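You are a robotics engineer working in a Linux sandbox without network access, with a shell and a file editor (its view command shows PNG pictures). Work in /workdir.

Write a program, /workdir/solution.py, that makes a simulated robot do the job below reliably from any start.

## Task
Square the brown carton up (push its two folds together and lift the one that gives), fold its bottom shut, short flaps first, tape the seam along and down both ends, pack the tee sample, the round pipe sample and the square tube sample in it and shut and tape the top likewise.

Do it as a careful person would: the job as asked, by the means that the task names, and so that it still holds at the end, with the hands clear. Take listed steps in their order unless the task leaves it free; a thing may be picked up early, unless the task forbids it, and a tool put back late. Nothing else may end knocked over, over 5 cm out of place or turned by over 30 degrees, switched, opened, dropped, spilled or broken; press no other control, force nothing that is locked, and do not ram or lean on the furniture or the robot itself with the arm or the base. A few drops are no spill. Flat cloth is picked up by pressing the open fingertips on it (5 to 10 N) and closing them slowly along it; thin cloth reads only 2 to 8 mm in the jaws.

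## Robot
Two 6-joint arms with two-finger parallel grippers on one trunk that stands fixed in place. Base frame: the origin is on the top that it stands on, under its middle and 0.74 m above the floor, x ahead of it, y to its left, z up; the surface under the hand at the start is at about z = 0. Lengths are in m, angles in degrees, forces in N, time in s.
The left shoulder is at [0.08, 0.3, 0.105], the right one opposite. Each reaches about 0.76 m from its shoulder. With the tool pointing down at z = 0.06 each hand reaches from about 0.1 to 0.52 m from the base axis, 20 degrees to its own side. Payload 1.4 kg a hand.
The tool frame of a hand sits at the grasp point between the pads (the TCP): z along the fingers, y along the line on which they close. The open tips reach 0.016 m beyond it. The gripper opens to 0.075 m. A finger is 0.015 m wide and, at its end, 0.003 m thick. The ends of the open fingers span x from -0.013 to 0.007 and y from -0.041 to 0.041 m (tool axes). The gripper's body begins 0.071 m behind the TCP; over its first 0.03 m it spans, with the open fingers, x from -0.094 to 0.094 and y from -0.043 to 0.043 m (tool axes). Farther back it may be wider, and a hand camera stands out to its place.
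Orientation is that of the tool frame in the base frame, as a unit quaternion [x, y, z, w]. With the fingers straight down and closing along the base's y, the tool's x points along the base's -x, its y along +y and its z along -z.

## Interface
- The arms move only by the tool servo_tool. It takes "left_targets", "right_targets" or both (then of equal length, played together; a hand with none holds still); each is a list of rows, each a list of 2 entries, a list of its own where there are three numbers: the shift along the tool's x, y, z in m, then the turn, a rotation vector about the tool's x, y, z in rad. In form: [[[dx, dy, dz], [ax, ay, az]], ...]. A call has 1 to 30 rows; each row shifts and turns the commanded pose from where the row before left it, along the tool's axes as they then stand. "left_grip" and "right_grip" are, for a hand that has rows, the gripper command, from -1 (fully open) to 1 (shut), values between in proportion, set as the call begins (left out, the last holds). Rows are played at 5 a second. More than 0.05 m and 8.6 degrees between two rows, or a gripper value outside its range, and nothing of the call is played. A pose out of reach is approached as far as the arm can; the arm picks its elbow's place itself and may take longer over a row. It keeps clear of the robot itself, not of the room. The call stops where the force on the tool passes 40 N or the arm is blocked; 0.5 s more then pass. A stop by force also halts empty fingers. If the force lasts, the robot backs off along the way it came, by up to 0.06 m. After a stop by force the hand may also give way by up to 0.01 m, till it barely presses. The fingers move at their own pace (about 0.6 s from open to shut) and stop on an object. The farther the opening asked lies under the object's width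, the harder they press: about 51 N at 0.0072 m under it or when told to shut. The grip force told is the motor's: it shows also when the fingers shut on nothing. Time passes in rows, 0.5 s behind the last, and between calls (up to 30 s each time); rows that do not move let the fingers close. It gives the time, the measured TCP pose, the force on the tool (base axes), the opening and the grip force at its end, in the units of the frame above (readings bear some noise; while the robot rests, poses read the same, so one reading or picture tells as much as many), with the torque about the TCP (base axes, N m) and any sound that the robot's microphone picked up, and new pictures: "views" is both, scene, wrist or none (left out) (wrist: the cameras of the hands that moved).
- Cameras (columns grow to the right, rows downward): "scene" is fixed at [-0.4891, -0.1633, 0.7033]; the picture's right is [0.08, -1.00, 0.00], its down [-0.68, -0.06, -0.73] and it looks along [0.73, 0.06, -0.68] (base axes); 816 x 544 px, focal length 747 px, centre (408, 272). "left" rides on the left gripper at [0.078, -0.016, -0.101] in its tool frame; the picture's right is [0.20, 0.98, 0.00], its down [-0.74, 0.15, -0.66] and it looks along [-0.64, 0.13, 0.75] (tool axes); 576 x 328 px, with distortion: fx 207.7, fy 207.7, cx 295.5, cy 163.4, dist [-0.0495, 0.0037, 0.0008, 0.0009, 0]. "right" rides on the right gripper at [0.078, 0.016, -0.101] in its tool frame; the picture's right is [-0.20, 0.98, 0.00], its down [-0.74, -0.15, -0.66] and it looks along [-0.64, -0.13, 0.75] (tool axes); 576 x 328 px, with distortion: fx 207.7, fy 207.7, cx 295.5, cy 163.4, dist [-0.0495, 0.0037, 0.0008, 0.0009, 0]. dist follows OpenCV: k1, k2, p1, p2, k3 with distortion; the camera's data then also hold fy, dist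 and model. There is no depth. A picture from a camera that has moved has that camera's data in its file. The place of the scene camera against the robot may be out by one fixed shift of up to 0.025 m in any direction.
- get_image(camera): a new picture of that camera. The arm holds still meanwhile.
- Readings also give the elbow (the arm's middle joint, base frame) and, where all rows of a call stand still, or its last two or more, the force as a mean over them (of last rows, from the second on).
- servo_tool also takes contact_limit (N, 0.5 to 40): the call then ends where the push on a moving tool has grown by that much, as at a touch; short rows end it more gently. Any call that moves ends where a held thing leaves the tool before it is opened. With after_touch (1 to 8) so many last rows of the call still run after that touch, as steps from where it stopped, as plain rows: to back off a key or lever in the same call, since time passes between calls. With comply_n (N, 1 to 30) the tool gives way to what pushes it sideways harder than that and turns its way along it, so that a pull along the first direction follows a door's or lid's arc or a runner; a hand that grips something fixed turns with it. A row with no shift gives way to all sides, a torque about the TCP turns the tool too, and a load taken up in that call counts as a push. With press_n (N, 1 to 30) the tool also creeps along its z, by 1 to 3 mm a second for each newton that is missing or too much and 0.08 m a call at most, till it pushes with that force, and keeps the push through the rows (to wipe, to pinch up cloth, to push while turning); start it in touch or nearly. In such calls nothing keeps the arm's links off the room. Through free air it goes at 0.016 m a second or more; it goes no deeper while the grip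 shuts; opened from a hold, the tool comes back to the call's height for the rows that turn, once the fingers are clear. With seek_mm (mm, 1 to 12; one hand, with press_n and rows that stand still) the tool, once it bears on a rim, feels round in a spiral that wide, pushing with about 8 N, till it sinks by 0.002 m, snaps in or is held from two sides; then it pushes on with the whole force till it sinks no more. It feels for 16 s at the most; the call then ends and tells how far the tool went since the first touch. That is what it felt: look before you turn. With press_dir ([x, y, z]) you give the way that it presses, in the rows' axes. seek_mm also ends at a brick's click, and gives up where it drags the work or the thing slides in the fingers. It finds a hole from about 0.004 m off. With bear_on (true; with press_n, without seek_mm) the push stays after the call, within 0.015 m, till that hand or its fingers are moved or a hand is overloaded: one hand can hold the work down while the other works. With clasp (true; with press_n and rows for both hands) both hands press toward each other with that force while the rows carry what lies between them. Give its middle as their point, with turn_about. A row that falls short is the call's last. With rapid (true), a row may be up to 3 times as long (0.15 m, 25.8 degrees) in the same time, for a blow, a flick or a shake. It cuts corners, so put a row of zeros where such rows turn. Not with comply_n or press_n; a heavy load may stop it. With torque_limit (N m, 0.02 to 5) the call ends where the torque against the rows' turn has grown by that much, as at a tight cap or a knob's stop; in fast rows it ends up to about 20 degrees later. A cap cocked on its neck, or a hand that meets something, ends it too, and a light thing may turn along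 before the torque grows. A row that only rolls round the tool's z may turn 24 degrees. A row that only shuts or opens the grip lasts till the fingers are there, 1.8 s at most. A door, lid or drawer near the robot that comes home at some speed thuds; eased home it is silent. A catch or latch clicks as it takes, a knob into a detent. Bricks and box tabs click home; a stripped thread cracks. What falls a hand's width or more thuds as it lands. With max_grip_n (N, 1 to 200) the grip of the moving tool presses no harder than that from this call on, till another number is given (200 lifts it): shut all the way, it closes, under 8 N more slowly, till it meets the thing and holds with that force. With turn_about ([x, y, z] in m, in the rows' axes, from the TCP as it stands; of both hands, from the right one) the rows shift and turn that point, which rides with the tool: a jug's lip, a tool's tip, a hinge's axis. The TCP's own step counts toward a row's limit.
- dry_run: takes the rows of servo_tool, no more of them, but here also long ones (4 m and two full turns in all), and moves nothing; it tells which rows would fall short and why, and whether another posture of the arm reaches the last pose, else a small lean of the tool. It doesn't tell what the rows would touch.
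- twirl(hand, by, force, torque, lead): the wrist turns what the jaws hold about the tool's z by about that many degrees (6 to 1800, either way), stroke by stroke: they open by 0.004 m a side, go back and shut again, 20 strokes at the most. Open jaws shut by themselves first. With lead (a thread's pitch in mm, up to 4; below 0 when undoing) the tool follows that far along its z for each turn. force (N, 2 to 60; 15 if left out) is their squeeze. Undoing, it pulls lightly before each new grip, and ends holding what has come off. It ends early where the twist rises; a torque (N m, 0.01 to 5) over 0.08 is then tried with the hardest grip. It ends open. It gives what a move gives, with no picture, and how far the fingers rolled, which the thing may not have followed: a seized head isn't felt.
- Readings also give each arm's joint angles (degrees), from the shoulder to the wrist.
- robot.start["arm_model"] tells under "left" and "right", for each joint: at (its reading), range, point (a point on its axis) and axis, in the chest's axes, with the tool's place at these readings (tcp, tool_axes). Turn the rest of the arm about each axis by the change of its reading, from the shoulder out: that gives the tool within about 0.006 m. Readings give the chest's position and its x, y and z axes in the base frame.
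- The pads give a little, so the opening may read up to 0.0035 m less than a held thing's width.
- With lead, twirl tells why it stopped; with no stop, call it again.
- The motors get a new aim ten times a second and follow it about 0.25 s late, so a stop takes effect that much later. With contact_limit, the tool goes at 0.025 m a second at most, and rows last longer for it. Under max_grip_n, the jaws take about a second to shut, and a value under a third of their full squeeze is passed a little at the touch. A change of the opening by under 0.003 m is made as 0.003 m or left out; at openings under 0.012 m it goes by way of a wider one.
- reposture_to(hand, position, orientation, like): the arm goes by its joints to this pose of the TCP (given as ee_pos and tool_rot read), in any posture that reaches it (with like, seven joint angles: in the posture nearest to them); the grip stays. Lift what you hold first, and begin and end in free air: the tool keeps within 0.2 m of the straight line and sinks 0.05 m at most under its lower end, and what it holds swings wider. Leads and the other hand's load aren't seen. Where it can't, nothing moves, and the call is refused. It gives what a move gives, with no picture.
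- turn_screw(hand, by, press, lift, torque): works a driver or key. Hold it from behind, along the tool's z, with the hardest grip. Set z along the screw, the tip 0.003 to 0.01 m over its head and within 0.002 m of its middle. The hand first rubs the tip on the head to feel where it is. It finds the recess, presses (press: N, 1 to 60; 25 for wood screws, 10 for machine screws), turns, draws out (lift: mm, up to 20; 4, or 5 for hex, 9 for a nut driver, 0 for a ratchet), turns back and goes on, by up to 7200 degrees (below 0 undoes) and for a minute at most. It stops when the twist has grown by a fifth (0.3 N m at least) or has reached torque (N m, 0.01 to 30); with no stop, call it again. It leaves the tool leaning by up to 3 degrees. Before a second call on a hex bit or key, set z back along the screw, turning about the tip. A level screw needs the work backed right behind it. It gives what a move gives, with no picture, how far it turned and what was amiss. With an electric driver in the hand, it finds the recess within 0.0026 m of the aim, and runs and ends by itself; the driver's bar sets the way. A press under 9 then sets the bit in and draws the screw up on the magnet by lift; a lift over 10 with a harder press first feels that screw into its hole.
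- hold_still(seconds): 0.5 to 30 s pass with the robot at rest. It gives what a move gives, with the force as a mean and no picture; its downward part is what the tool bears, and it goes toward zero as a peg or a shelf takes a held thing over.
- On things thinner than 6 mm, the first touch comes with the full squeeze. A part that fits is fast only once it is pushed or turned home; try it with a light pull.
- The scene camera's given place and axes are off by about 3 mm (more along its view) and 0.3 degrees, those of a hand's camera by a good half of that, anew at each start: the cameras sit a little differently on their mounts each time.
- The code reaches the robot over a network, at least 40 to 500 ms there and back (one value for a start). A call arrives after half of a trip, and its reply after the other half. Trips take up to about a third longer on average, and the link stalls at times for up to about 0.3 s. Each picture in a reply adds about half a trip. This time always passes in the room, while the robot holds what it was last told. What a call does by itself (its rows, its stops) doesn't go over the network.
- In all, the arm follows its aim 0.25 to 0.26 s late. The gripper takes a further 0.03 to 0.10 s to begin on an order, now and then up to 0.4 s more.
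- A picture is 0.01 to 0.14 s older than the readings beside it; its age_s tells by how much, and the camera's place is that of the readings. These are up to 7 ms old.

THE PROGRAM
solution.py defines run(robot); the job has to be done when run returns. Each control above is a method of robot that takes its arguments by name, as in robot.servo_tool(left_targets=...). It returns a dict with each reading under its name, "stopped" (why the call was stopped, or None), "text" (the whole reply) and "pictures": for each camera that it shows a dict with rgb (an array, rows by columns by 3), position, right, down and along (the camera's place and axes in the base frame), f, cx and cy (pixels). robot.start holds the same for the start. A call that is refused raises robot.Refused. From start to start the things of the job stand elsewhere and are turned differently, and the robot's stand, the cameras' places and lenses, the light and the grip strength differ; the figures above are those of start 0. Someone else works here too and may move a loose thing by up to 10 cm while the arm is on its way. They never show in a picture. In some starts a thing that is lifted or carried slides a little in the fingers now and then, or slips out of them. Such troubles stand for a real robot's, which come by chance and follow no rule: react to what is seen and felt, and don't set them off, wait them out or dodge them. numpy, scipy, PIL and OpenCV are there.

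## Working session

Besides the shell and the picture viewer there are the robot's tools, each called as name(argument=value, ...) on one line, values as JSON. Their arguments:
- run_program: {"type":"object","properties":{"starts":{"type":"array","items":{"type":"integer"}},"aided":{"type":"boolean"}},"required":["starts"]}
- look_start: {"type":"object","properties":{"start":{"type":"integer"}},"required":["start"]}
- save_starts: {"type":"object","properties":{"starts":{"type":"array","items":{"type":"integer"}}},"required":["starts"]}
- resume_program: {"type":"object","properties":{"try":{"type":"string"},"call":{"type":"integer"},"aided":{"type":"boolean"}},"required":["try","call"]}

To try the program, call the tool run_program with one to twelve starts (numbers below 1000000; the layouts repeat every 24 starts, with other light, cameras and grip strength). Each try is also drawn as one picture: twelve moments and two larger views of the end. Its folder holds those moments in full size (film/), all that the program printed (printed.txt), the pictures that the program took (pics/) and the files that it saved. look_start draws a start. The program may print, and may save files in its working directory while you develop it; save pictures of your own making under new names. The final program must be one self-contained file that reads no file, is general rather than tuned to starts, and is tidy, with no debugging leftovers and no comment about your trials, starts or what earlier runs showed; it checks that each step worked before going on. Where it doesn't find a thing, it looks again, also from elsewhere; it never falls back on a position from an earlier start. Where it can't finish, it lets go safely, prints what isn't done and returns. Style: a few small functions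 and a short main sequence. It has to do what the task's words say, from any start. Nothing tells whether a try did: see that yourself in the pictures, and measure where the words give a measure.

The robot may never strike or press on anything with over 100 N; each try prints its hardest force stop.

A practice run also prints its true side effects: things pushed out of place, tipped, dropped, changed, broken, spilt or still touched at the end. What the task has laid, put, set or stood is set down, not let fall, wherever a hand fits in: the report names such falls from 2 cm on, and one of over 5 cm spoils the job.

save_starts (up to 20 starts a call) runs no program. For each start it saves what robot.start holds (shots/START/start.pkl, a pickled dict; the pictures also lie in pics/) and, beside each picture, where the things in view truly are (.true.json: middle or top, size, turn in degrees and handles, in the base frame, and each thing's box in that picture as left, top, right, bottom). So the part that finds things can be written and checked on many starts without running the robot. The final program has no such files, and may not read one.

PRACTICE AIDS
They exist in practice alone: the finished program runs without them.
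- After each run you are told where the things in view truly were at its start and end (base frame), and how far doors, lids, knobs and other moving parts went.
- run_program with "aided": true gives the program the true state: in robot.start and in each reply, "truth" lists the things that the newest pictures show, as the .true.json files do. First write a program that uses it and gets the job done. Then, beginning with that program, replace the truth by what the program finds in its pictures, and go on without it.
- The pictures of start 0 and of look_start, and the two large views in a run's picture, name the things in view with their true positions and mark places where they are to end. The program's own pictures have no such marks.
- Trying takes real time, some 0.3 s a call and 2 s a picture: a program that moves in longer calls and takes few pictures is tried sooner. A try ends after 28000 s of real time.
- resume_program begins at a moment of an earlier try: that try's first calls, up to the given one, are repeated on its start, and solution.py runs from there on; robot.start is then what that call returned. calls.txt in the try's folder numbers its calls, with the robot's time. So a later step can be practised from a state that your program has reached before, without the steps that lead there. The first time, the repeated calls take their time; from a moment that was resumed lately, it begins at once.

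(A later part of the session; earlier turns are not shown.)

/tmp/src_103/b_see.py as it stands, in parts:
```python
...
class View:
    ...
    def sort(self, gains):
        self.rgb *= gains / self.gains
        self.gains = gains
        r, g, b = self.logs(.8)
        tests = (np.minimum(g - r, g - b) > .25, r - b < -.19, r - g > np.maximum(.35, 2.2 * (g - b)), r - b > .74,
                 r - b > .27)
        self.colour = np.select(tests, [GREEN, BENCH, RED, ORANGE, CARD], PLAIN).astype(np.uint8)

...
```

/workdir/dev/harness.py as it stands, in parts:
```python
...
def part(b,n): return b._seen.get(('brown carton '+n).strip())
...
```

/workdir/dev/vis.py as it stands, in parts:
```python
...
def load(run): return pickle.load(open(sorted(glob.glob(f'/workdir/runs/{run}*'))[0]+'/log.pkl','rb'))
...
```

View /tmp/sheet.png

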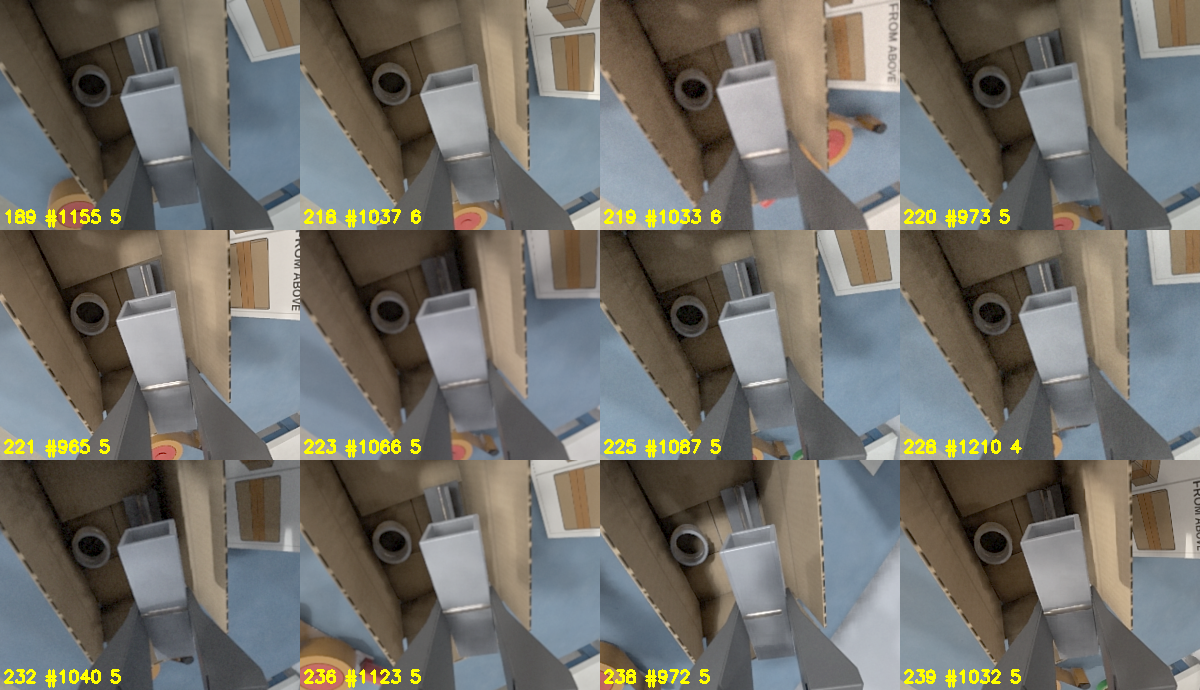

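```bash
cd /workdir; cat src/i_tape.py | sed -n 42,220p; cat dev/legq.py
```

```text
def hold_aside(b):
    """The left hand makes way for the gun, and holds the carton down by its far edge."""
    c = b.carton
    b.relax(L)
    b.move(L, on_top(c, -.04, 0, .03, 0, 45), .01)
    lane = box(c.pose, (-.25, -.029, 0), (.15, .029, 1))
    angles = choose(lambda *x: b.fit(L, [on_top(c, -.035, .06, z, *x) for z in (0, .03)], ('carton', 'arm'), 0, [lane]),
                    (-45, 42, -25), (20, 10, 45), .012)
    print('#aside', I(angles))
    b.move(L, on_top(c, -.035, .06, .03, *angles), grip=1)
    b.settle(L)
    b.move(L, on_top(c, -.035, .06, 0, *angles), .008)
    b.press(L, c.pose[:3, :3] @ V(-1.2, 0, -8))
    b.bear(L, c.pose[:3, :3] @ V(-2.5, 0, -16))
    b.say('side', L)


def stroke(b):
    """Rolls the tape up the right end, along the seam and down the left end, and tilts the gun to cut it."""
    def roll(x, z, slope, ahead=0, down=0):
        b.push[R] = [(Q[:3, 0] * ahead - Z * down, roller)]
        b.play({R: line(b.goal[R], gun_at(Q @ T(steer), x, z, slope) @ inv(hold), .006, 3)})
        b.gunsay(Q, (x, z, slope, ahead, down), roller)
        x, y, z = xf(inv(Q) @ b.pose(R), roller)
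        if abs(y) > .025 or (abs(x) < .1 and z < -.012):
            raise Trouble('the tape gun is off its way')
        steer[1] = np.clip(steer[1] - .6 * y, -.015, .015)
        return x, z

    Q, hold, steer = seam(b.carton) @ T(Y * -.004 * (b.carton.height == BOTTOM_UP)), b.held[1], np.zeros(3)
    roller = xf(hold, ROLLER[:3, 3])
    for ahead in (0, 2.5, 5, 5):
        roll(-RIM, -.06, 93, ahead)
    for z in (-.057, -.045, -.028):
        wall = roll(-RIM, z, 92, 5, -2)[0]
    for up in np.arange(-.016, .03, .004):
        x, z = roll(wall, up, 90, 4.5, -2)
        if x > wall + .012 and z > -.005:
            break
    z = roll(max(x + .004, -.105), z, 86, 2, 5)[1]
    z = roll(-.085, z, 80, 0, 9)[1]
    x, z = roll(-.06, z, 72, 0, 10)
    hold_aside(b)
    b.mark('aside')
    aim = -.06
    while x < .085 and aim < .13:
        aim += np.clip((.095 - x) / 2, .008, .028)
        x, z = roll(aim, z, 66 - 120 * aim, 0, 10)
    for aim in np.arange(aim, .17, .005):
        if roll(aim, z, 54, 0, 5.5)[1] < z - .003:
            break
    z -= .0125
    roll(RIM + .003, z - .003, 42, 0, 1)
    for first in np.arange(.006, .03, .004):
        if roll(RIM, z - first, 38, -2, 1)[1] < z - .005:
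            break
    push, quiet = 5.8, 0
    for depth in (first, max(first, .024), .042, .06, .06, .06):     # the tape is heard as long as the roller lays it
        roll(RIM, z - depth, 38, -push, 1)
        quiet = 0 if b.heard('rip') else quiet + 1
        push = min(push + 1.3 * (quiet > 0), 10.5)
        if depth == .06 and quiet < 2:
            break
    for slope in (46, 54, 60, 66, 72):
        roll(RIM, z - .06, slope, -4.5)
        if slope > 50 and b.heard('snap'):
            break
    roll(RIM + .025, z - .06, slope)
    roll(RIM + .025, .045, 66)
    b.relax(L, R)
    b.move(L, backed(b.goal[L], .022), .012)


def bare(b, views):
    """Where the tape belongs, from end to end: 1 where the views show none, 0 where they do, else not a number."""
    Q, leg = seam(b.carton), np.linspace(-.04, -.008, 4)
    P = np.vstack([V(-.114, 0, leg), V(np.linspace(-.1, .1, 17), 0, 0), V(.114, 0, leg[::-1])])
    normals = np.where(P[:, 2:] < 0, X * np.sign(P[:, :1]), Z) @ Q[:3, :3].T
    across = xf(Q, P + V(-.05, -.01, .01, .05)[:, None, None] * Y)
    votes = []
    for view in views:
        view.screens = []
        r, _, blue = view.logs(1)
        tint, rays = view.at(r - blue, view.pixels(across)), view.pose[:3, 3] - across[1]
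        clear = ~view.hidden(across) & (tint > .27) & ((rays * normals).sum(1) > .25 * norm(rays, axis=1))
        strip, card = (np.where(clear[k], tint[k], np.nan) for k in ([1, 2], [0, 3]))
        votes.append(np.fmax(*strip) - np.fmin(*card) - abs(np.nan_to_num(card[0] - card[1])))
    print('#tint', I(np.nan_to_num(np.fmax.reduce(votes), nan=-9.9) * 10))
    return np.heaviside(.14 - np.fmax.reduce(votes), 0)


def taped(b):
    """Whether the tape runs along the seam and down both ends."""
    b.carton = see(b, *[b.carton.but(upper=(94, a, 94, a)) for a in (90, 53)])
    Q, views = seam(b.carton), b.look()
    for h, x, way in ((L, .114, -X - Z * .7), (R, -.114, X - Z * .7), (L, .04, -Z), (R, -.04, -Z)):
        if np.isnan(bare(b, views)[slice(12, None) if h == L else slice(13)]).any():
            with suppress(Blocked):
                b.peer(h, xf(Q, (x, 0, -.02)), Q[:3, :3] @ way, .22)
                views += b.look(h, 'scene')
    parts = np.split(bare(b, views), (4, 21))
    return b.carton.x[4 + NEAR] > 80 and all((part == 1).sum() < min(2, (part == 0).sum()) for part in parts)


def tape(b):
    """Tapes the seam on top. After the second one the gun goes back where it was found."""
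    if b.carton.x[4 + NEAR] > 80 and taped(b):
        return
    slide(b, TAPING)
    pick(b, b.gun)
    rest = b.gun.home if b.carton.height == UPRIGHT else b.gun.x
    approach(b, b.carton, lambda: {R: gun_at(seam(b.carton), -.16, -.06, 93) @ inv(b.held[1]),
                                   L: on_top(b.carton, -.045, 0, .07, 0, 36)}, {L: .071})
    b.settle(L, R)
    check_hold(b)
    b.gunsay(seam(b.carton), (0,) * 5, xf(b.held[1], ROLLER[:3, 3]))
    b.move(R, gun_at(seam(b.carton), -.16, -.06, 93) @ inv(b.held[1]))
    hold_seam(b)
    b.settle(R)
    b.mark('held')
    stroke(b)
    with suppress(Blocked):
        withdraw(b, L)
    put(b, free_spot(b, rest, (.02, .02, 12))[0])
    b.mark('put')
    if not taped(b):
        raise Trouble('the tape does not cover the seam')
# legq.py RUN:mark ... rectified pictures of the left and right end after taping
exec(open('/workdir/dev/vis.py').read())
ims=[]
for a in sys.argv[1:]:
    run,mark=a.split(':');lg=load(run);s=lg['marks'][mark];b=revive(s);Q=seam(b.carton);vs=[review(e,b.fix) for e in lg['views'] if s['n']-14<=e[0]<=s['n']]
    col=[]
    for x in (.114,-.114):
        P=xf(Q,grid([x],np.arange(-.08,.08,.001),np.arange(.01,-.11,-.001))).reshape(160,120,3).transpose(1,0,2);n=Q[:3,0]*np.sign(x);c=P[50,80]
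        v=max(vs,key=lambda v:(~v.hidden(P[10:70:6,50:110:6].reshape(-1,3))).mean()*(unit(v.pose[:3,3]-c)@n)/norm(v.pose[:3,3]-c)**.3)
        uv=np.float32(v.pixels(P));im=cv2.remap(np.uint8(255*np.clip(v.rgb[:,:,::-1]/255,0,1)**.7),uv[...,0],uv[...,1],1);im=cv2.resize(im,None,fx=1.5,fy=1.5)
        for z in (0,20,40,60): cv2.line(im,(0,int((10+z)*1.5)),(14,int((10+z)*1.5)),(0,255,255),1)
        col.append(im)
    im=np.vstack(col);cv2.putText(im,a[4:].replace('start',''),(60,12),0,.45,(0,255,255),1);ims.append(im)
tile(ims,6)
```

```bash
cd /workdir; grep -n "^TAPING\|^def seam" -A3 src/*.py | head -20; grep -n "def peer" -A22 src/c_bot.py; cat > /tmp/ends.py <<'E'
import sys,glob,os,cv2,json,numpy as np
# wrist pictures aimed at the carton's ends after each taping, and the last clear scene picture
rows=[]
for d in sorted(glob.glob(f'/workdir/runs/{sys.argv[1]}_*')):
    if sys.argv[2:] and d.split('start')[1] not in sys.argv[2:]: continue
    out=[]
    for cam in('left','right'):
        for n,p in sorted((int(os.path.basename(p).split('_')[0]),p) for p in glob.glob(d+f'/pics/*_{cam}.json')):
            j=json.load(open(p));a=np.array(j['along']);t=np.array(j['position'])+a*.22
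            if np.hypot(t[0]-.32,t[1]+.205)<.17 and .04<t[2]<.2 and os.path.exists(p.replace(f'{n:03d}_{cam}',f'{n+1:03d}_scene')) and not any(os.path.exists(p.replace(f'{n:03d}_{cam}',f'{n-1:03d}_{c}')) for c in('left',)): out.append((n,cam[0],np.round(t,2).tolist()))
    print(d[-8:],sorted(out))
E
python3 /tmp/ends.py 103 189 218 238
```

```text
src/i_tape.py:9:def seam(c):
src/i_tape.py-10-    """The frame of the seam: x runs from the right end, where the tape starts, to the left one."""
src/i_tape.py-11-    return c.pose @ T(Z * (c.height + HINGE[FAR] + WALL / 2), rz(180))
src/i_tape.py-12-
332:    def peer(self, h, target, way, distance=.3, roll=0):
333-        """Brings the hand's camera to look at the target, about along the way."""
334-        k = .016 if h == R else -.016
335-
336-        def pose(head, pitch, roll, d, aside):
337-            A = pointing(head, pitch, roll)
338-            ray = (A @ rx(aside)) @ unit((-.39, -k * 8, .91))
339-            return T(target - ray * d[..., None] - A @ V(.078, k, -.101), A), ray
340-
341-        def room(*x):
342-            M, ray = pose(*x)
343-            q = ik(h, M)[0]
344-            gaps = [self.fit(h, [M], gap=None), self.apart(h, q, [self.goal[OTHER[h]]]) - .03,
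345-                    np.minimum(q[:, 2] - 35, 150 - q[:, 2]) / 400]
346-            return np.min(gaps, 0).clip(max=.04) + .07 * (ray @ unit(way) - 1)
347-
348-        head = deg(np.arctan2(*(target - BASE[h])[1::-1]))
349-        x = choose(room, (head, 60, roll, distance, 0), (120, 70, 120, .08, 32), .04)
350-        self.travel(h, pose(*x)[0], None if len(self.load[h]) else 0)
start189 [(14, 'r', [0.34, -0.29, 0.1]), (866, 'r', [0.47, -0.22, 0.2]), (1518, 'l', [0.28, -0.14, 0.14]), (1522, 'r', [0.48, -0.23, 0.13]), (1661, 'l', [0.28, -0.14, 0.14]), (1666, 'r', [0.47, -0.21, 0.1])]
start218 [(13, 'r', [0.33, -0.29, 0.09]), (803, 'r', [0.47, -0.22, 0.2]), (1409, 'r', [0.47, -0.24, 0.13]), (1418, 'l', [0.43, -0.32, 0.15])]
start238 [(0, 'r', [0.37, -0.31, 0.06]), (14, 'r', [0.32, -0.3, 0.09]), (1331, 'l', [0.25, -0.16, 0.16]), (1336, 'r', [0.46, -0.21, 0.11])]
```

```bash
cd /workdir; cat > /tmp/ends.py <<'E'
import sys,glob,os,cv2,json,numpy as np
rows=[]
def cut(p,tag):
    im=cv2.imread(p);im=im[110:330,330:630] if 'scene' in p else im[:235,128:448]
    im=cv2.resize(np.uint8(255*(im/255)**.7),(213,156),interpolation=cv2.INTER_AREA);cv2.putText(im,tag,(2,12),0,.42,(0,255,255),1);return im
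for d in sorted(glob.glob(f'/workdir/runs/{sys.argv[1]}_*')):
    s=d.split('start')[1]
    if sys.argv[2:] and s not in sys.argv[2:]: continue
    out=[]
    for cam in('left','right'):
        for n,p in sorted((int(os.path.basename(p).split('_')[0]),p) for p in glob.glob(d+f'/pics/*_{cam}.json')):
            j=json.load(open(p));a=np.array(j['along']);t=np.array(j['position'])+a*.22
            if n>300 and np.hypot(t[0]-.32,t[1]+.205)<.19 and .04<t[2]<.24 and os.path.exists(p.replace(f'{n:03d}_{cam}',f'{n+1:03d}_scene')) and not os.path.exists(p.replace(f'{n:03d}_{cam}',f'{n-1:03d}_left')): out.append((n,cam,p[:-4]+'png'))
    out.sort();N=len(open(d+'/calls.txt').readlines())
    bot=[o for o in out if o[0]<N*.75][-2:];top=[o for o in out if o[0]>=N*.75][-2:]
    row=[]
    for part in(bot,top):
        t=[cut(p,f'{s} {n}{c[0]}') for n,c,p in part]
        if part: n,c,p=part[0];t.append(cut(p.replace(f'{n:03d}_{c}',f'{n+1:03d}_scene'),f'{s} scene'))
        row+=t+[np.zeros((156,213,3),np.uint8)]*(3-len(t))
    rows.append(np.hstack(row))
cv2.imwrite('/tmp/sheet.png',np.vstack(rows))
E
python3 /tmp/ends.py 103 189 219 220 221 223 225; cp /tmp/sheet.png /tmp/sheetA.png; python3 /tmp/ends.py 103 228 232 236 238 239 218
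```

```text
(no output)
```

View /tmp/sheetA.png

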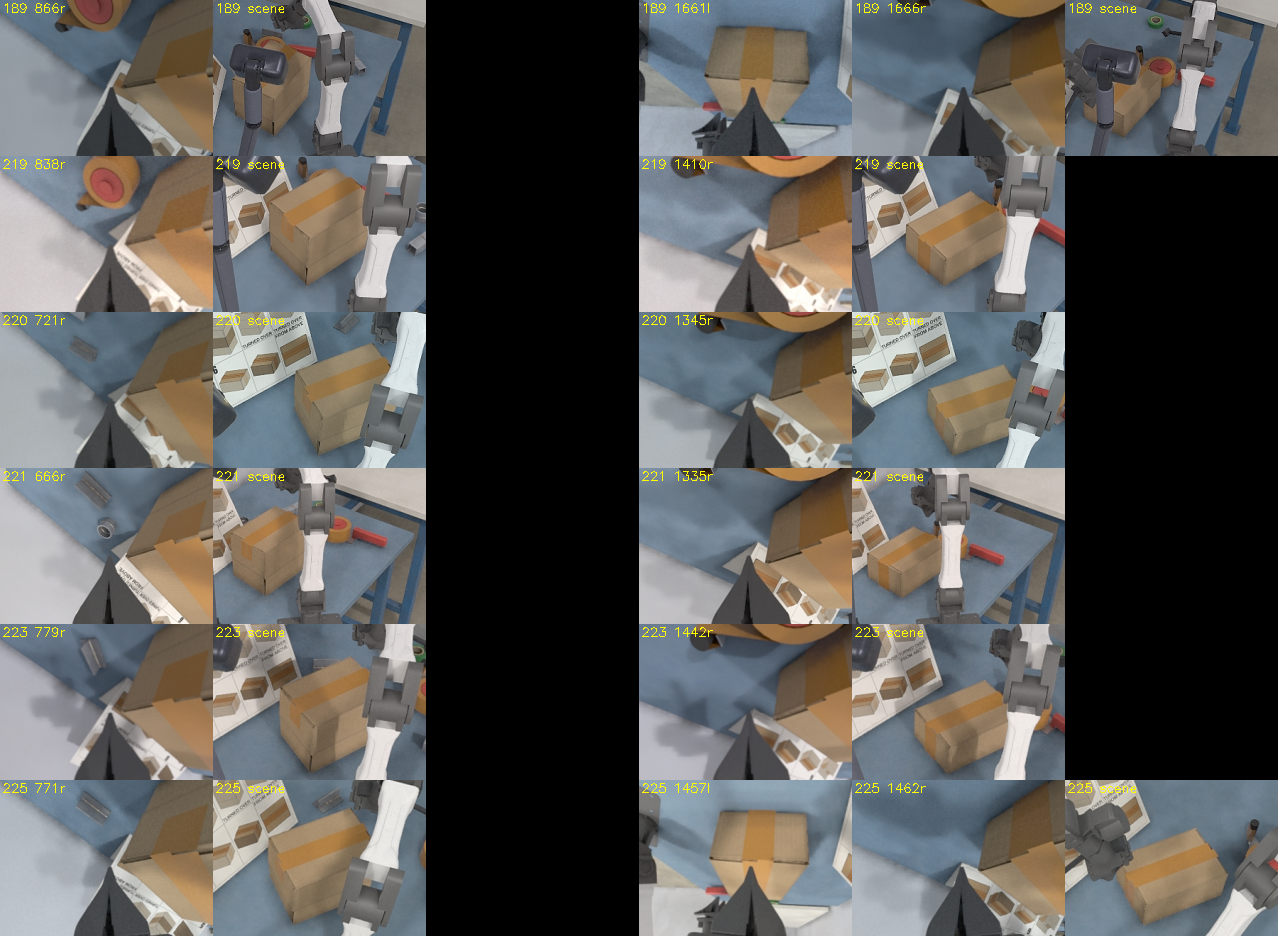

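View /tmp/sheet.png

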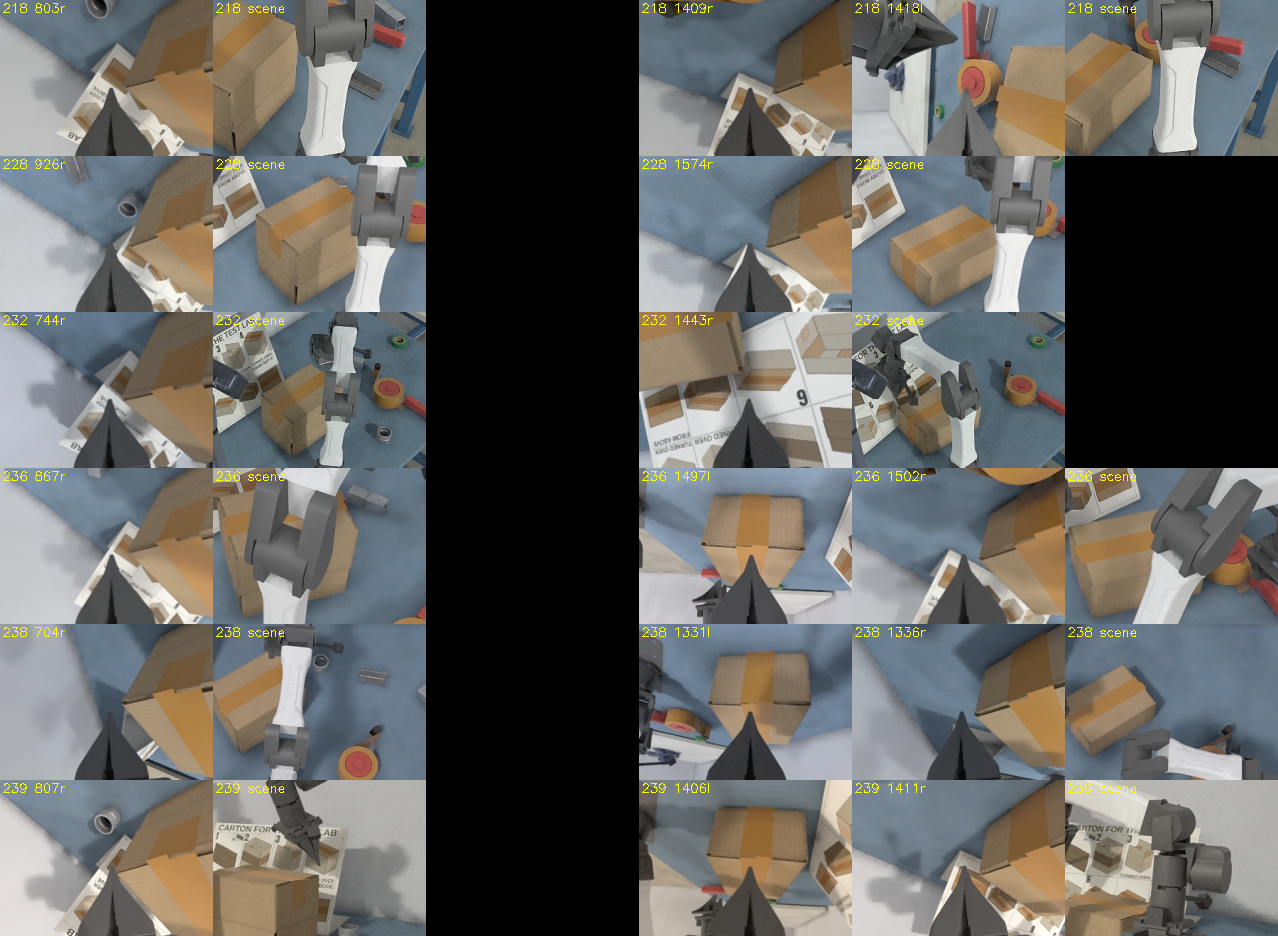

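```bash
cd /workdir; python3 - <<'E'
import cv2,numpy as np,glob,os
def g(r,n):
    p=glob.glob(f'runs/103_start{r}/pics/{n}_*.png')[0];im=cv2.imread(p);im=cv2.resize(np.uint8(255*(im/255)**.7),(426,243),interpolation=cv2.INTER_AREA);cv2.putText(im,f'{r} {n}',(2,14),0,.5,(0,255,255),1);return im
ns=sorted(int(os.path.basename(p).split('_')[0]) for p in glob.glob('runs/103_start232/pics/*_right.png'))[-7:];print(ns)
print(sorted(int(os.path.basename(p).split('_')[0]) for p in glob.glob('runs/103_start189/pics/*_right.png'))[-18:])
t=[g(189,n) for n in (1518,1522,1523,1661,1666,1667)]+[g(232,n) for n in ns[:6]]
cv2.imwrite('/tmp/sheet.png',np.vstack([np.hstack(t[i:i+3]) for i in range(0,12,3)]))
E
for d in runs/103_*; do echo $d $(grep -c reposture $d/calls.txt); done
```

```text
[1411, 1414, 1420, 1439, 1443, 1450, 1453]
[1506, 1509, 1512, 1515, 1522, 1528, 1544, 1548, 1558, 1655, 1658, 1666, 1669, 1674, 1677, 1695, 1698, 1701]
runs/103_start189 2
runs/103_start218 2
runs/103_start219 0
runs/103_start220 0
runs/103_start221 0
runs/103_start223 6
runs/103_start225 3
runs/103_start228 8
runs/103_start232 0
runs/103_start236 2
runs/103_start238 2
runs/103_start239 2
```

View /tmp/sheet.png

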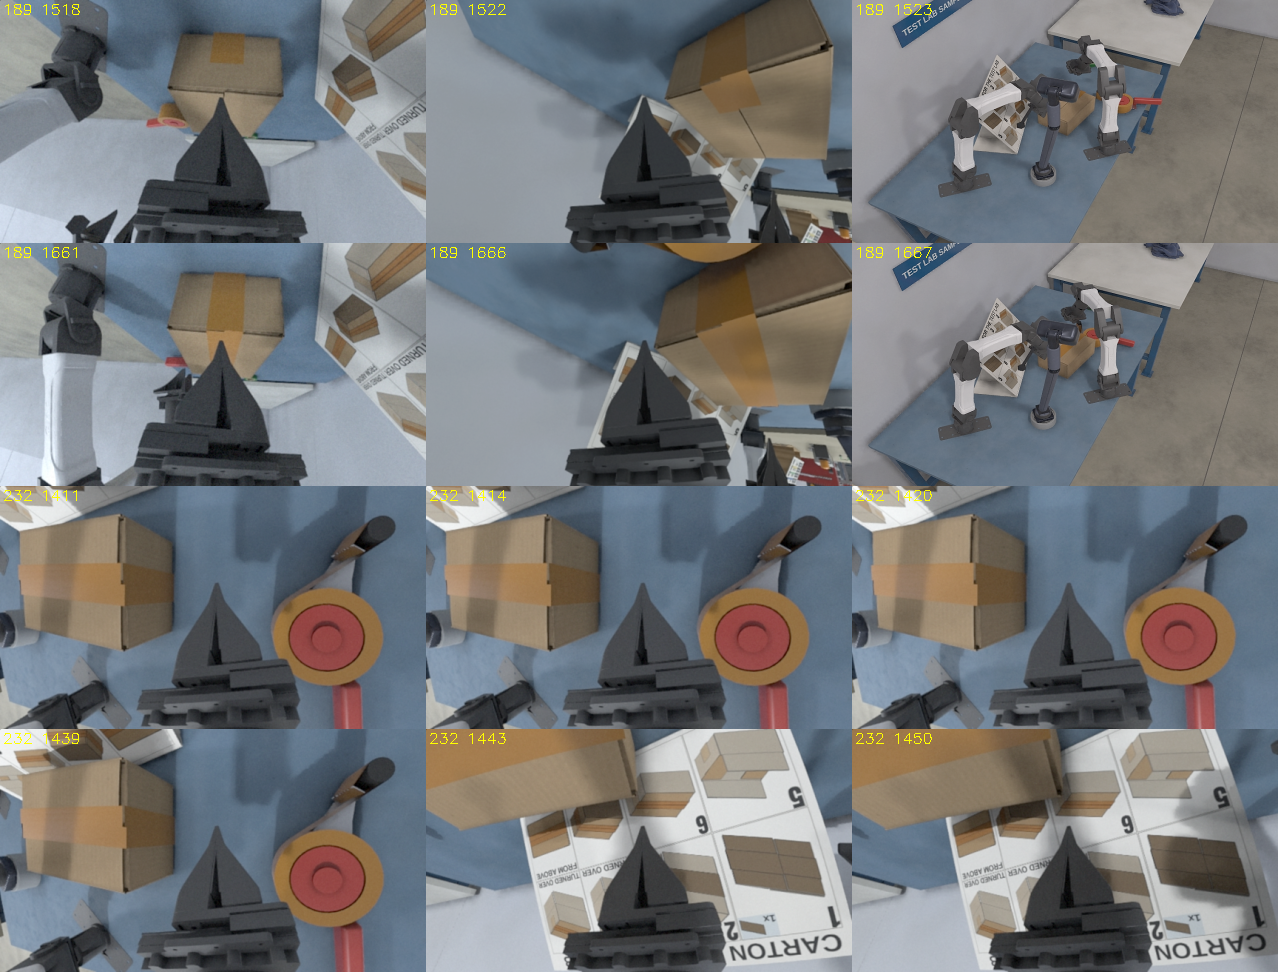

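```bash
cd /workdir; cat src/g_square.py src/h_flaps.py | grep -v "b.say\|b.mark\|print('#"; grep -n "slip\|FUZZ\|def \|held" dev/mock.py | head -60
```

```text
# ---------------------------------------------------------------- squaring the carton up and turning it over

# Where both arms can work on the carton: to open it, to tip it up, to fold its flaps and to tape it.
OPENING, TIPPING = flat(.255, -.18, -56), flat(.312, -.255, -97)
FOLDING, TAPING = flat(.31, -.2, -50), flat(.325, -.21, -53)


def area(M, x0, x1, y0, y1):
    return box(M, (x0, y0, -1), (x1, y1, 1))


def turning_zone():
    """The part of the bench on which the open carton is turned about, with room for the right hand at its end."""
    poses = [lerp(OPENING, TIPPING, .5), TIPPING, FOLDING, TAPING]
    return [area(M, *sides) for M in poses for sides in ((-.12, .12, -.13, .13), (0, .2, -.07, .07))]


def fold(angle):
    """The fold that rises, in the frame of the lying carton."""
    return V(LONG, 0, WALL) + ry(-angle)[..., 0] * 2 * SHORT


def upright_tip(C, p, tilt, out=28, at=END):
    """Shut fingers with their flat toward -x, the hand leaning toward +x by tilt and toward -y by out."""
    return C @ T(p, ry(tilt) @ rx(out) @ pointing(0, 90, -90)) @ T(-at)


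def anchor(C, z=0):
    return tip(C, (-.122, 0, z), -24, 56, -90)


PAW = V(.002, .0375, .016)      # the end of one of the open fingers


def astride(C, angle, up=0, off=0):
    """Open fingers astride the rising fold, one on the roof and one behind the wall."""
    behind = max(0, WALL / np.sin(rad(angle)) - .014 / np.tan(rad(angle))) + off
    return upright_tip(C, fold(angle) + V(behind - .0728, 0, WALL + .001 + up), 14, 18, PAW)


def finger(C, x, y, head, pitch, z=.012):
    return tip(C, V(x, y, z), head, pitch, -90)


def drag(b, goal):
    """Slides the flat carton to the goal under a fingertip of each hand."""
    def room(h, *x):
        return b.fit(h, [finger(C, *x, z) for C in (b.carton.pose, goal) for z in (.01, .05)], ('carton', 'arm'))

    def plan():
        for h, usual in ((L, (-.06, .02, 0, 75)), (R, (.1, .03, 0, 98))):
            spots[h] = choose(lambda *x: room(h, *x), usual, (.04, .06, 40, 23), .02)
        return {h: finger(b.carton.pose, *spots[h], .05) for h in BASE}

    spots = {}
    approach(b, b.carton, plan, {L: 0, R: 0})
    C = b.carton.pose
    for h in BASE:
        b.goal[h] = b.touch(h, finger(C, *spots[h]))
        b.press(h, -4 * Z)
    paths = {h: [M @ inv(C) @ b.goal[h] for M in line(C, goal, .012, 3)] for h in BASE}
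    b.push = {h: [(unit((paths[h][-1] - b.goal[h])[:3, 3]) * 2 - 4 * Z, END)] for h in BASE}
    b.follow(paths, .006, 3)
    b.relax(L, R)
    b.moves({h: shift(b.pose(h), Z * .04) for h in BASE})
    b.carton = see(b, b.carton.but(goal))


def push_folds(b, height):
    """Pushes the two folds of the flat carton together and lifts the right one, which gives."""
    approach(b, b.carton, lambda: {L: anchor(b.carton.pose, .04),
                                   R: upright_tip(b.carton.pose, (.293, 0, .03), 28)}, {L: 0, R: 0})
    C = b.carton.pose
    u = C[:3, 0]
    b.move(L, anchor(C, .02))
    b.settle(L)
    b.goal[L] = b.touch(L, anchor(C, .004))
    for force in (7, 14):
        b.press(L, -force * Z)
    z = xf(b.touch(R, upright_tip(C, (.293, 0, 0), 28)), END)[2] + height
    b.move(R, upright_tip(C, (.293, 0, z + .006), 28))
    b.move(R, upright_tip(C, (.28, 0, z), 28))
    b.settle(R)
    C = C @ T(X * -.004)                                 # it slides up to the left finger
    b.move(R, upright_tip(C, (.25, 0, z), 28), .005)
    for angle, force in ((2, 5), (2, 10), (2, 16), (2, 22), (2, 28), (5, 28), (8, 28), (11, 26), (15, 24), (20, 20),
                         (28, 16), (38, 12), (50, 9), (62, 7), (76, 5), (90, 4)):
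        b.push = {L: [(u * force * .8 - Z * max(14, force * .7), END)],
                  R: [(C[:3, :3] @ unit(V(-LONG, 0, WALL) - fold(angle)) * force, END)]}
        p = fold(angle) - fold(2) + V(.25 + .01 * min(1, (angle - 2) / 30), 0, z)
        b.play({R: line(b.goal[R], upright_tip(C, p, np.clip(32 - .6 * angle, -3, 28)), .006), L: [b.goal[L]] * 2})
        if angle == 2 and xf(inv(C) @ b.pose(R), END)[0] < .238:       # it has passed over the fold
            break
    b.hold(20 if angle > 2 else 1)
    b.relax(R)
    if angle > 2:
        b.play({R: [upright_tip(C, fold(a) + V(.0003 * (90 - a), 0, 0), -3) for a in range(86, 14, -4)]})
    b.nudge(R, u * .02 + Z * .03)
    b.relax(L)
    b.nudge(L, Z * .03 - u * .01)
    b.carton = see(b, *[b.carton.but(angle=a) for a in (40, 25, 55, 2)])


def lean_over(b):
    """Leans the half open carton over to the other side and holds it there, so that it springs back to square."""
    approach(b, b.carton, lambda: {L: anchor(b.carton.pose @ T(-X * .004), .03),
                                   R: eased(astride(b.carton.pose, b.carton.x[3], .035, .015))}, {L: 0, R: .075})
    C, now = b.carton.pose, b.carton.x[3]
    u = C[:3, 0]

    def lean(steps):
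        for a, along, down in steps:
            if a > now:
                b.push[R] = [(-u * along, PAW * (1, -1, 1)), (-Z * down, PAW)]
                b.move(R, astride(C, a), .008)

    b.move(L, anchor(C, .02))
    b.settle(L)
    b.goal[L] = b.touch(L, anchor(C, .004))
    b.press(L, -7 * Z)
    b.move(R, astride(C, now, .008, .012), .008)
    b.settle(R)
    b.move(R, astride(C, now, -.003, .012), .004)
    C = C @ T(X * -.004)
    lean([(now + 5, 2, 0), (55, 3, 0), (70, 3, 0), (82, 4, 1), (89, 4, 3), (92, 3, 10), (94, 2, 19)])
    b.relax(L)
    b.nudge(L, (Z - u) * .02)
    note(b, b.carton.but(angle=93))
    withdraw(b, L)
    lean([(102, 0, 16), (115, 0, 9), (130, 0, 5), (138, 0, 4)])
    b.hold(30)
    b.hold(25)
    b.relax(R)
    b.play({R: [astride(C, a, .005 + (134 - a) * .0001) for a in range(134, 84, -4)]})
    b.move(R, eased(shift(b.goal[R], u * .03 + Z * .006)))
    b.move(R, eased(shift(b.goal[R], u * .085)))
    b.carton = see(b, *[b.carton.but(angle=a) for a in (90, 75, 55)])


def square_up(b):
    for height in (.009, .008, .011, .009, .007):
        for _ in range(3):
            if b.carton.x[3] < 12 and (V(*dist(b.carton.pose, OPENING)) > (.015, 5)).any():
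                drag(b, OPENING)
        if b.carton.x[3] < 12:
            push_folds(b, height)
    for _ in range(3):
        if 12 < b.carton.x[3] < 78:
            lean_over(b)
    if not 78 <= b.carton.x[3] < 102:
        raise Trouble('the carton is not square')


SIDE = {L: -1, R: 1}
PINS = {L: (2, 8, -40), R: (135, 30, -170)}  # how the fingers usually point at the end walls


def pin(h, F, off, *angles):
    """A fingertip on an end wall; F lies midway between the two walls."""
    return tip(F, X * SIDE[h] * (LONG + WALL + .001 + off), *angles)


def pin_room(b, h, way, angles, skip):
    """How well a hand that points so fits on the end wall all along the way, with only its tip touching."""
    poses = [pin(h, way[0], .025, *angles)] + [pin(h, F, 0, *angles) for F in way]
    return np.minimum(b.fit(h, poses, skip, force=way[0][..., :3, 0] * -6 * SIDE[h]),
                      skim(h, pointing(*angles), X * SIDE[h]) / 800)


def clasp(b, course, force):
    """Holds the carton between a fingertip on each end wall, and takes their middle through the frames of course()."""
    def plan():
        way = course()
        for h, usual in PINS.items():
            angles[h] = choose(lambda *x: pin_room(b, h, way, x, ('carton', 'arm')), usual, (45, 40, 180), .02)
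        return {h: pin(h, way[0], .025, *angles[h]) for h in BASE}

    angles = {}
    approach(b, b.carton, plan, {L: 0, R: 0})
    way = course()
    b.moves({h: pin(h, way[0], .015, *angles[h]) for h in BASE})
    b.settle(L, R)
    b.moves({h: pin(h, way[0], 0, *angles[h]) for h in BASE}, .008)
    for F, G in zip([way[0]] + way, way):
        b.push = {h: [(-SIDE[h] * G[:3, 0] * force, END)] for h in BASE}
        b.play({h: [pin(h, M, 0, *angles[h]) for M in line(F, G, .008, 2) + [G] * 2] for h in BASE})
        if norm(xf(b.pose(L), END) - xf(b.pose(R), END)) < 2 * LONG - .02:
            break
    b.relax(L, R)
    b.hold(2)
    b.moves({h: pin(h, G, .025, *angles[h]) for h in BASE}, .008)


def slide(b, goal, within=(.012, 4)):
    """Slides the open carton to the goal. The fingers press a little aslant, so that it stays square."""
    def course():
        c = b.carton
        F = T(Z * max(c.height - .02, .07), rz((c.x[3] - 90) / 3)) if c.height else T(ry(-c.x[3])[:, 0] * .05, ry(-3))
        return [M @ F for M in (c.pose, lerp(c.pose, aim, .5), aim)]

    aim = goal
    for _ in range(3):
        if (V(*dist(b.carton.pose, goal)) > within).any():
            clasp(b, course, 3.5 if b.samples else 8)
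            b.carton = see(b, b.carton.but(goal))
            if (V(*dist(b.carton.pose, aim)) < (.025, 10)).all():
                aim = lerp(goal, aim @ inv(b.carton.pose) @ goal, .7)


def nip(C, angle, slant, x, off=0):
    """Jaws on the near edge of the lying carton's roof, coming in aslant from the left."""
    return C @ T(fold(angle) + V(x - LONG, -.107 - off, WALL / 2), rz(-slant) @ frame(Y, -X)) @ T(Z * -off)


def tipped(C, angle, height):
    """The frame of the lying carton when it is tipped away from the robot, to stand with its middle at this height."""
    return C @ T(Z * (height * np.sin(rad(angle)) + .079 * np.cos(rad(angle))), rx(-angle)) @ T(Z * -.079)


def tipping(start, goal, height, angles):
    return [shift(tipped(lerp(start, goal, (a / 90) ** 2), a, height), Z * min(a / 1500, .009)) for a in angles]


def nip_room(b, way, slant, x):
    poses = [nip(way[0], 90, slant, x, .028)] + [nip(C, 90, slant, x) for C in way]
    corner = xf(inv(nip(T(), 90, slant, x)), (-.112, -.1215, .156))[..., 0]
    return np.minimum(b.fit(L, poses, ['carton'], .04), corner - .001)


def stand_up(b, goal, height):
    """Takes the lying carton by its near flap and stands it at the goal. One that is not yet taped is set square."""
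    def plan():
        way = tipping(b.carton.pose, goal, height, (0, 30, 65, 90))
        grasp[:] = choose(lambda *x: nip_room(b, way, *x), (58, -.04), (20, .06), .02)
        return {L: nip(b.carton.pose, b.carton.x[3], *grasp, .03)}

    grasp = np.zeros(2)
    withdraw(b, R)
    approach(b, b.carton, plan, {L: .04})
    c = b.carton
    b.move(L, plan()[L])
    b.settle(L)
    b.move(L, nip(c.pose, c.x[3], *grasp), .01)
    b.settle(L)
    b.grip(L, 1)
    if height == BOTTOM_UP:
        b.press(L, Z * -2.5)
        b.follow({L: [nip(c.pose, a, *grasp) for a in np.arange(c.x[3], 108, 2)]}, .01, 2)
        b.relax(L)
        b.play({L: [nip(c.pose, a, *grasp) for a in range(106, 90, -2)]})
    b.push[L] = [(Z * 1.2, Z * .09)]
    b.play({L: [nip(C, 92, *grasp) for C in tipping(c.pose, goal, height, range(2, 91, 2))]})
    b.settle(L)
    b.relax(L)
    b.nudge(L, Z * -.012, .003)
    b.grip(L, jaws(.03))
    b.move(L, nip(tipped(goal, 90, height), 92, *grasp, .03), .01)
    b.carton = see(b, c.but(goal, 88, 0 * SHUT, lower=SHUT * (height == UPRIGHT), height=height), c, c.but(goal))


def tip_up(b, goal, height):
    for _ in range(3):
        if b.carton.height == LYING:
            slide(b, TIPPING)
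            stand_up(b, goal, height)
    if b.carton.height != height:
        raise Trouble('the carton does not stand')


def turn_bottom_up(b):
    tip_up(b, FOLDING, BOTTOM_UP)


def turned(c):
    """What may become of the carton that is turned off its open top."""
    return [c.but(angle=90, upper=upper, lower=SHUT - upper, height=height)
            for upper, height in ((SHUT, LYING), (0 * SHUT, UPRIGHT), (SHUT, BOTTOM_UP))]


def turn_upright(b):
    """Lifts the carton by two points off its middle, so that it swings round, lays it down and stands it up."""
    def course():
        way = (0, .162), (0, .162), (0, .138), (-.02, .12), (-.03, .106)
        return [b.carton.pose @ T((0, -.037, .105))] + [place @ T((0, *p)) for p in way]

    place = FOLDING @ flat(-.012, .01, -8)
    set_aside(b, b.gun, turning_zone())
    for _ in range(3):
        if b.carton.height == BOTTOM_UP:
            clasp(b, course, 8)
            b.carton = see(b, *turned(b.carton.but(place)))
    tip_up(b, TAPING, UPRIGHT)
    slide(b, TAPING)


# ---------------------------------------------------------------- folding the flaps

RIGHT, FAR, LEFT, NEAR = range(4)


def spot(c, i, angle, reach=.057, along=0):
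    """A frame on the outside of upper flap i (or of its wall): x out of the card, z away from the hinge."""
    return c.poses(c.x)[i] @ T(V(WALL / 2, 0, HINGE[i]), ry(-angle)) @ T((WALL / 2, along, reach))


def poke(c, F, off, angles, at=END):
    """The tool pose that has this point of the fingers over the spot F."""
    return T(xf(F, X * off), c.pose[:3, :3] @ pointing(*angles)) @ T(-at)


def finger_way(b, h, i, end, along, usual, span, gap=0, other=None):
    """Gives the pose of a finger on flap i for any angle, such that the hand clears the flaps on either side."""
    c, start = b.carton, b.carton.x[4 + i]
    beside = [part for k, part in enumerate(c.solids(c.x)) if (k - i) % 2 and k % 4 != LEFT]

    def pose(angle, off, x):
        return poke(c, spot(c, i, angle, .057 + 2 * off * (gap > 0), along), off, x, END + Y * gap / 2)

    def room(*x):
        poses = [pose(start, .02, x)] + [pose(a, 0, x) for a in np.linspace(start, end, 4)]
        gaps = [b.apart(h, ik(h, M)[0], [other], 0) + .015 for M in poses[2:] if other is not None]
        return np.min(gaps + [b.fit(h, poses, ('carton', 'arm'), gap, beside),
                              skim(h, poses[0][..., :3, :3], spot(c, i, end)[:3, 0]) / 800 + .02], 0)

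    best = choose(room, usual, span, .015)
    return lambda angle, off=0: pose(angle, off, best)


STANCE = {LEFT: ((0, 12, 0), (2, 25, 2), .06), RIGHT: ((135, 25, 0), (45, 40, 150), 0),
          NEAR: ((90, 42, 0), (45, 40, 150), 0)}      # of a hand that backs up a wall: angles, their span, opening


def backstop(b, h, i, along, others):
    """Gives the pose of the fingertips by wall i, clear of the other hand at these poses."""
    c, (usual, span, gap) = b.carton, STANCE[i]
    F = spot(c, i, 0, -.016, along)

    def room(*x):
        poses = [poke(c, F, off, x) for off in (0, .02)]
        return np.min([b.fit(h, poses, ('carton', 'arm'), gap, force=-7 * F[:3, 0]),
                       b.apart(h, ik(h, poses[0])[0], others, 0), skim(h, poses[0][..., :3, :3], F[:3, 0]) / 800], 0)

    best = choose(room, usual, span, .015)
    return lambda off: poke(c, F, off, best)


def sprung(angle):
    """Where a flap comes to rest that has been held at this angle."""
    return .78 * angle - 25


def bend(b, h, i, way, end, force, answer, firm, gap=0):
    """Folds flap i under a finger and holds it till the crease has set.

    The other hand meets the force with answer; the hands in firm keep their places against it."""
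    c, other, start = b.carton, OTHER[h], b.carton.x[4 + i]
    b.move(h, way(start, .004), .008)
    b.settle(h)
    c.x[4 + i] = max(start, sprung(end))
    angles = np.linspace(start, end, int((end - start) / 14) + 2)
    for a, z in zip(angles, angles[1:]):
        F = -spot(c, i, min(z, 120))[:3, 0] * force * min(1, .45 + (z - start) / 55)
        b.push = {h: [(F, END + Y * gap / 2)], other: [(answer(F), END)]}
        b.follow({h: [way(k) for k in np.linspace(a, z, 4)[1:]], **{k: [b.goal[k]] for k in firm}}, .006, 2)
    for _ in range(2):
        b.hold(28)
    b.relax(h, *firm)
    free = sprung(end) - 10
    b.play({h: [way(a) for a in np.arange(end, free, -4)] + [way(free, .015)], other: [b.goal[other]]})


def check_flap(b, i, end):
    """Looks whether flap i has stayed folded. Where a long one has not, the short ones have been in its way."""
    c = b.carton
    angles = (sprung(end) + 4, 25, 3) if i in (FAR, NEAR) else (sprung(end) + 2, 3)
    b.carton = see(b, *[c.folded(i, a) for a in angles]).but()
    if b.carton.x[4 + i] < sprung(end) - 15:             # the hands may have hidden it
        for h in BASE:
            withdraw(b, h)
        b.carton = see(b, *[c.folded(i, a) for a in angles]).but()
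    if i in (FAR, NEAR) and b.carton.x[4 + i] < 30:
        b.carton.x[[4 + LEFT, 4 + RIGHT]] = 75
    elif dist(c.pose, b.carton.pose)[0] > .025:         # the carton has given way instead
        b.carton.x[4 + i] = min(b.carton.x[4 + i], 75)


def fold_against(b, h, i, wall, end, force, along, usual, span, gap=0):
    """Folds flap i with one hand while a fingertip of the other backs the carton up at this wall."""
    other, start = OTHER[h], b.carton.x[4 + i]

    def plan():
        way = finger_way(b, h, i, end, along, usual, span, gap)
        stop = backstop(b, other, wall, -along, [way(a) for a in np.linspace(start, end, 4)])
        ways[:] = way, stop
        return {other: stop(.02), h: way(start, .02)}

    ways = []
    approach(b, b.carton, plan, {h: gap, other: STANCE[wall][2]})
    bring(b, plan())
    b.settle(L, R)
    (way, stop), out = ways, spot(b.carton, wall, 0)[:3, 0]
    b.move(other, stop(.001), .008)
    bend(b, h, i, way, end, force, lambda F: -out * .8 * max(0, F @ out), [other], gap)
    b.move(other, stop(.02), .01)
    if h == L and i == LEFT:                             # the hand hides that flap
        withdraw(b, L)
    check_flap(b, i, end)


def by_far_flap(c, back):
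    """Jaws on the left edge of the far flap while that still stands up."""
    return poke(c, spot(c, FAR, c.x[4 + FAR], .022, .083 + back), -WALL / 2, (0, 30, 0))


def fold_pinched(b, i, end, force, usual, span):
    """The right hand folds flap i while the left one holds the carton by its far flap."""
    def plan():
        ways[:] = [finger_way(b, R, i, end, .02, usual, span, other=by_far_flap(b.carton, 0))]
        return {L: by_far_flap(b.carton, .045), R: ways[0](b.carton.x[4 + i], .02)}

    ways = []
    approach(b, b.carton, plan, {L: .04, R: 0})
    bring(b, plan())
    b.settle(L, R)
    b.move(L, by_far_flap(b.carton, 0), .01)
    b.settle(L)
    b.grip(L, 1)
    if b.gap(L) < .0012:
        raise Trouble('the far flap was missed')
    bend(b, R, i, ways[0], end, force, lambda F: F * (-.8, -.8, 0), [L])
    b.grip(L, jaws(.035))
    b.move(L, by_far_flap(b.carton, .045), .01)
    check_flap(b, i, end)


def on_top(c, x, y, z, head, pitch, roll=0):
    """Fingers on the shut flaps."""
    return tip(c.pose, V(x, y, c.height + HINGE[FAR] + WALL / 2 + .003 + z), head, pitch, roll)


def fold_held(b, i, end, force, usual, span):
    """The right hand folds flap i while the left one holds the carton down by its far flap."""
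    def holding(z):
        return on_top(b.carton, -.04, .033, z, 0, 48 - 170 * z)

    def plan():
        ways[:] = [finger_way(b, R, i, end, .012, usual, span, other=holding(0))]
        return {L: holding(.065), R: ways[0](b.carton.x[4 + i], .02)}

    ways = []
    approach(b, b.carton, plan, {L: 0, R: 0})
    bring(b, plan())
    b.settle(L, R)
    b.move(R, ways[0](b.carton.x[4 + i]), .008)
    for z, push in ((.035, 0), (.02, 4), (.008, 8), (0, 11)):
        b.push[L] = [(-Z * push, END)]
        b.move(L, holding(z), .005)
    b.bear(L, -Z * 17)
    if (b.goal[L] - b.pose(L))[2, 3] > .025:
        raise Trouble('the left hand has slipped off the carton')
    bend(b, R, i, ways[0], end, force, lambda F: F * (-.6, -.6, 0) - 16 * Z, [])
    b.relax(L)
    b.move(L, holding(.065), .006)
    check_flap(b, i, end)


def fold_free(b, i, end, force, usual, span):
    """The right hand folds flap i of a carton that its load holds in place."""
    def plan():
        ways[:] = [finger_way(b, R, i, end, 0, usual, span)]
        return {R: ways[0](b.carton.x[4 + i], .02)}

    ways = []
    withdraw(b, L)
    approach(b, b.carton, plan, {R: 0})
    bring(b, plan())
    b.settle(R)
    bend(b, R, i, ways[0], end, force, lambda F: 0 * F, [])
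    b.relax(L)
    check_flap(b, i, end)


def shut(b):
    """Folds the upper flaps in. The short ones go first, and well past flat, since they spring back."""
    for _ in range(14):
        flaps, loaded = b.carton.x[4:], b.carton.height == UPRIGHT
        if flaps[RIGHT] > 35:
            slide(b, TAPING if loaded else FOLDING, (.025, 7))
        if flaps[RIGHT] < 35:
            fold_against(b, R, RIGHT, LEFT, 120, 7, 0, (20, 70, 0), (50, 15, 180))
        elif flaps[LEFT] < 35:
            fold_against(b, L, LEFT, RIGHT, 98, 6.5, 0, (0, 62, 0), (20, 15, 20))
        elif flaps[LEFT] < 85 and loaded:
            fold_free(b, LEFT, 152, 7, (107, 76, 90), (60, 25, 180))
        elif flaps[LEFT] < 85:
            fold_against(b, R, LEFT, LEFT, 152, 7, 0, (107, 76, 90), (60, 25, 180))
        elif flaps[RIGHT] < 85 and loaded:
            fold_free(b, RIGHT, 155, 7, (20, 70, 0), (50, 15, 180))
        elif flaps[RIGHT] < 85:
            fold_pinched(b, RIGHT, 155, 7, (20, 70, 0), (50, 15, 180))
        elif flaps[FAR] < 38:
            fold_against(b, L, FAR, NEAR, 92, 10, .03, (0, 40, 0), (10, 22, 10), .04)
        elif flaps[NEAR] < 38:
            fold_held(b, NEAR, 92, 10, (75, 38, 0), (40, 30, 150))
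        else:
            return
    raise Trouble('the flaps do not stay folded')
7:    def __init__(s,k):
13:    def servo_tool(s,views=None,**a):
20:    def get_image(s,camera): return {'pictures':s.pics}
22:def leads(s,h,path):
28:def touch(s,h,goal,*a,**k): s.move(h,goal);return goal
30:def find(b,ts,views,*a,**k):
```

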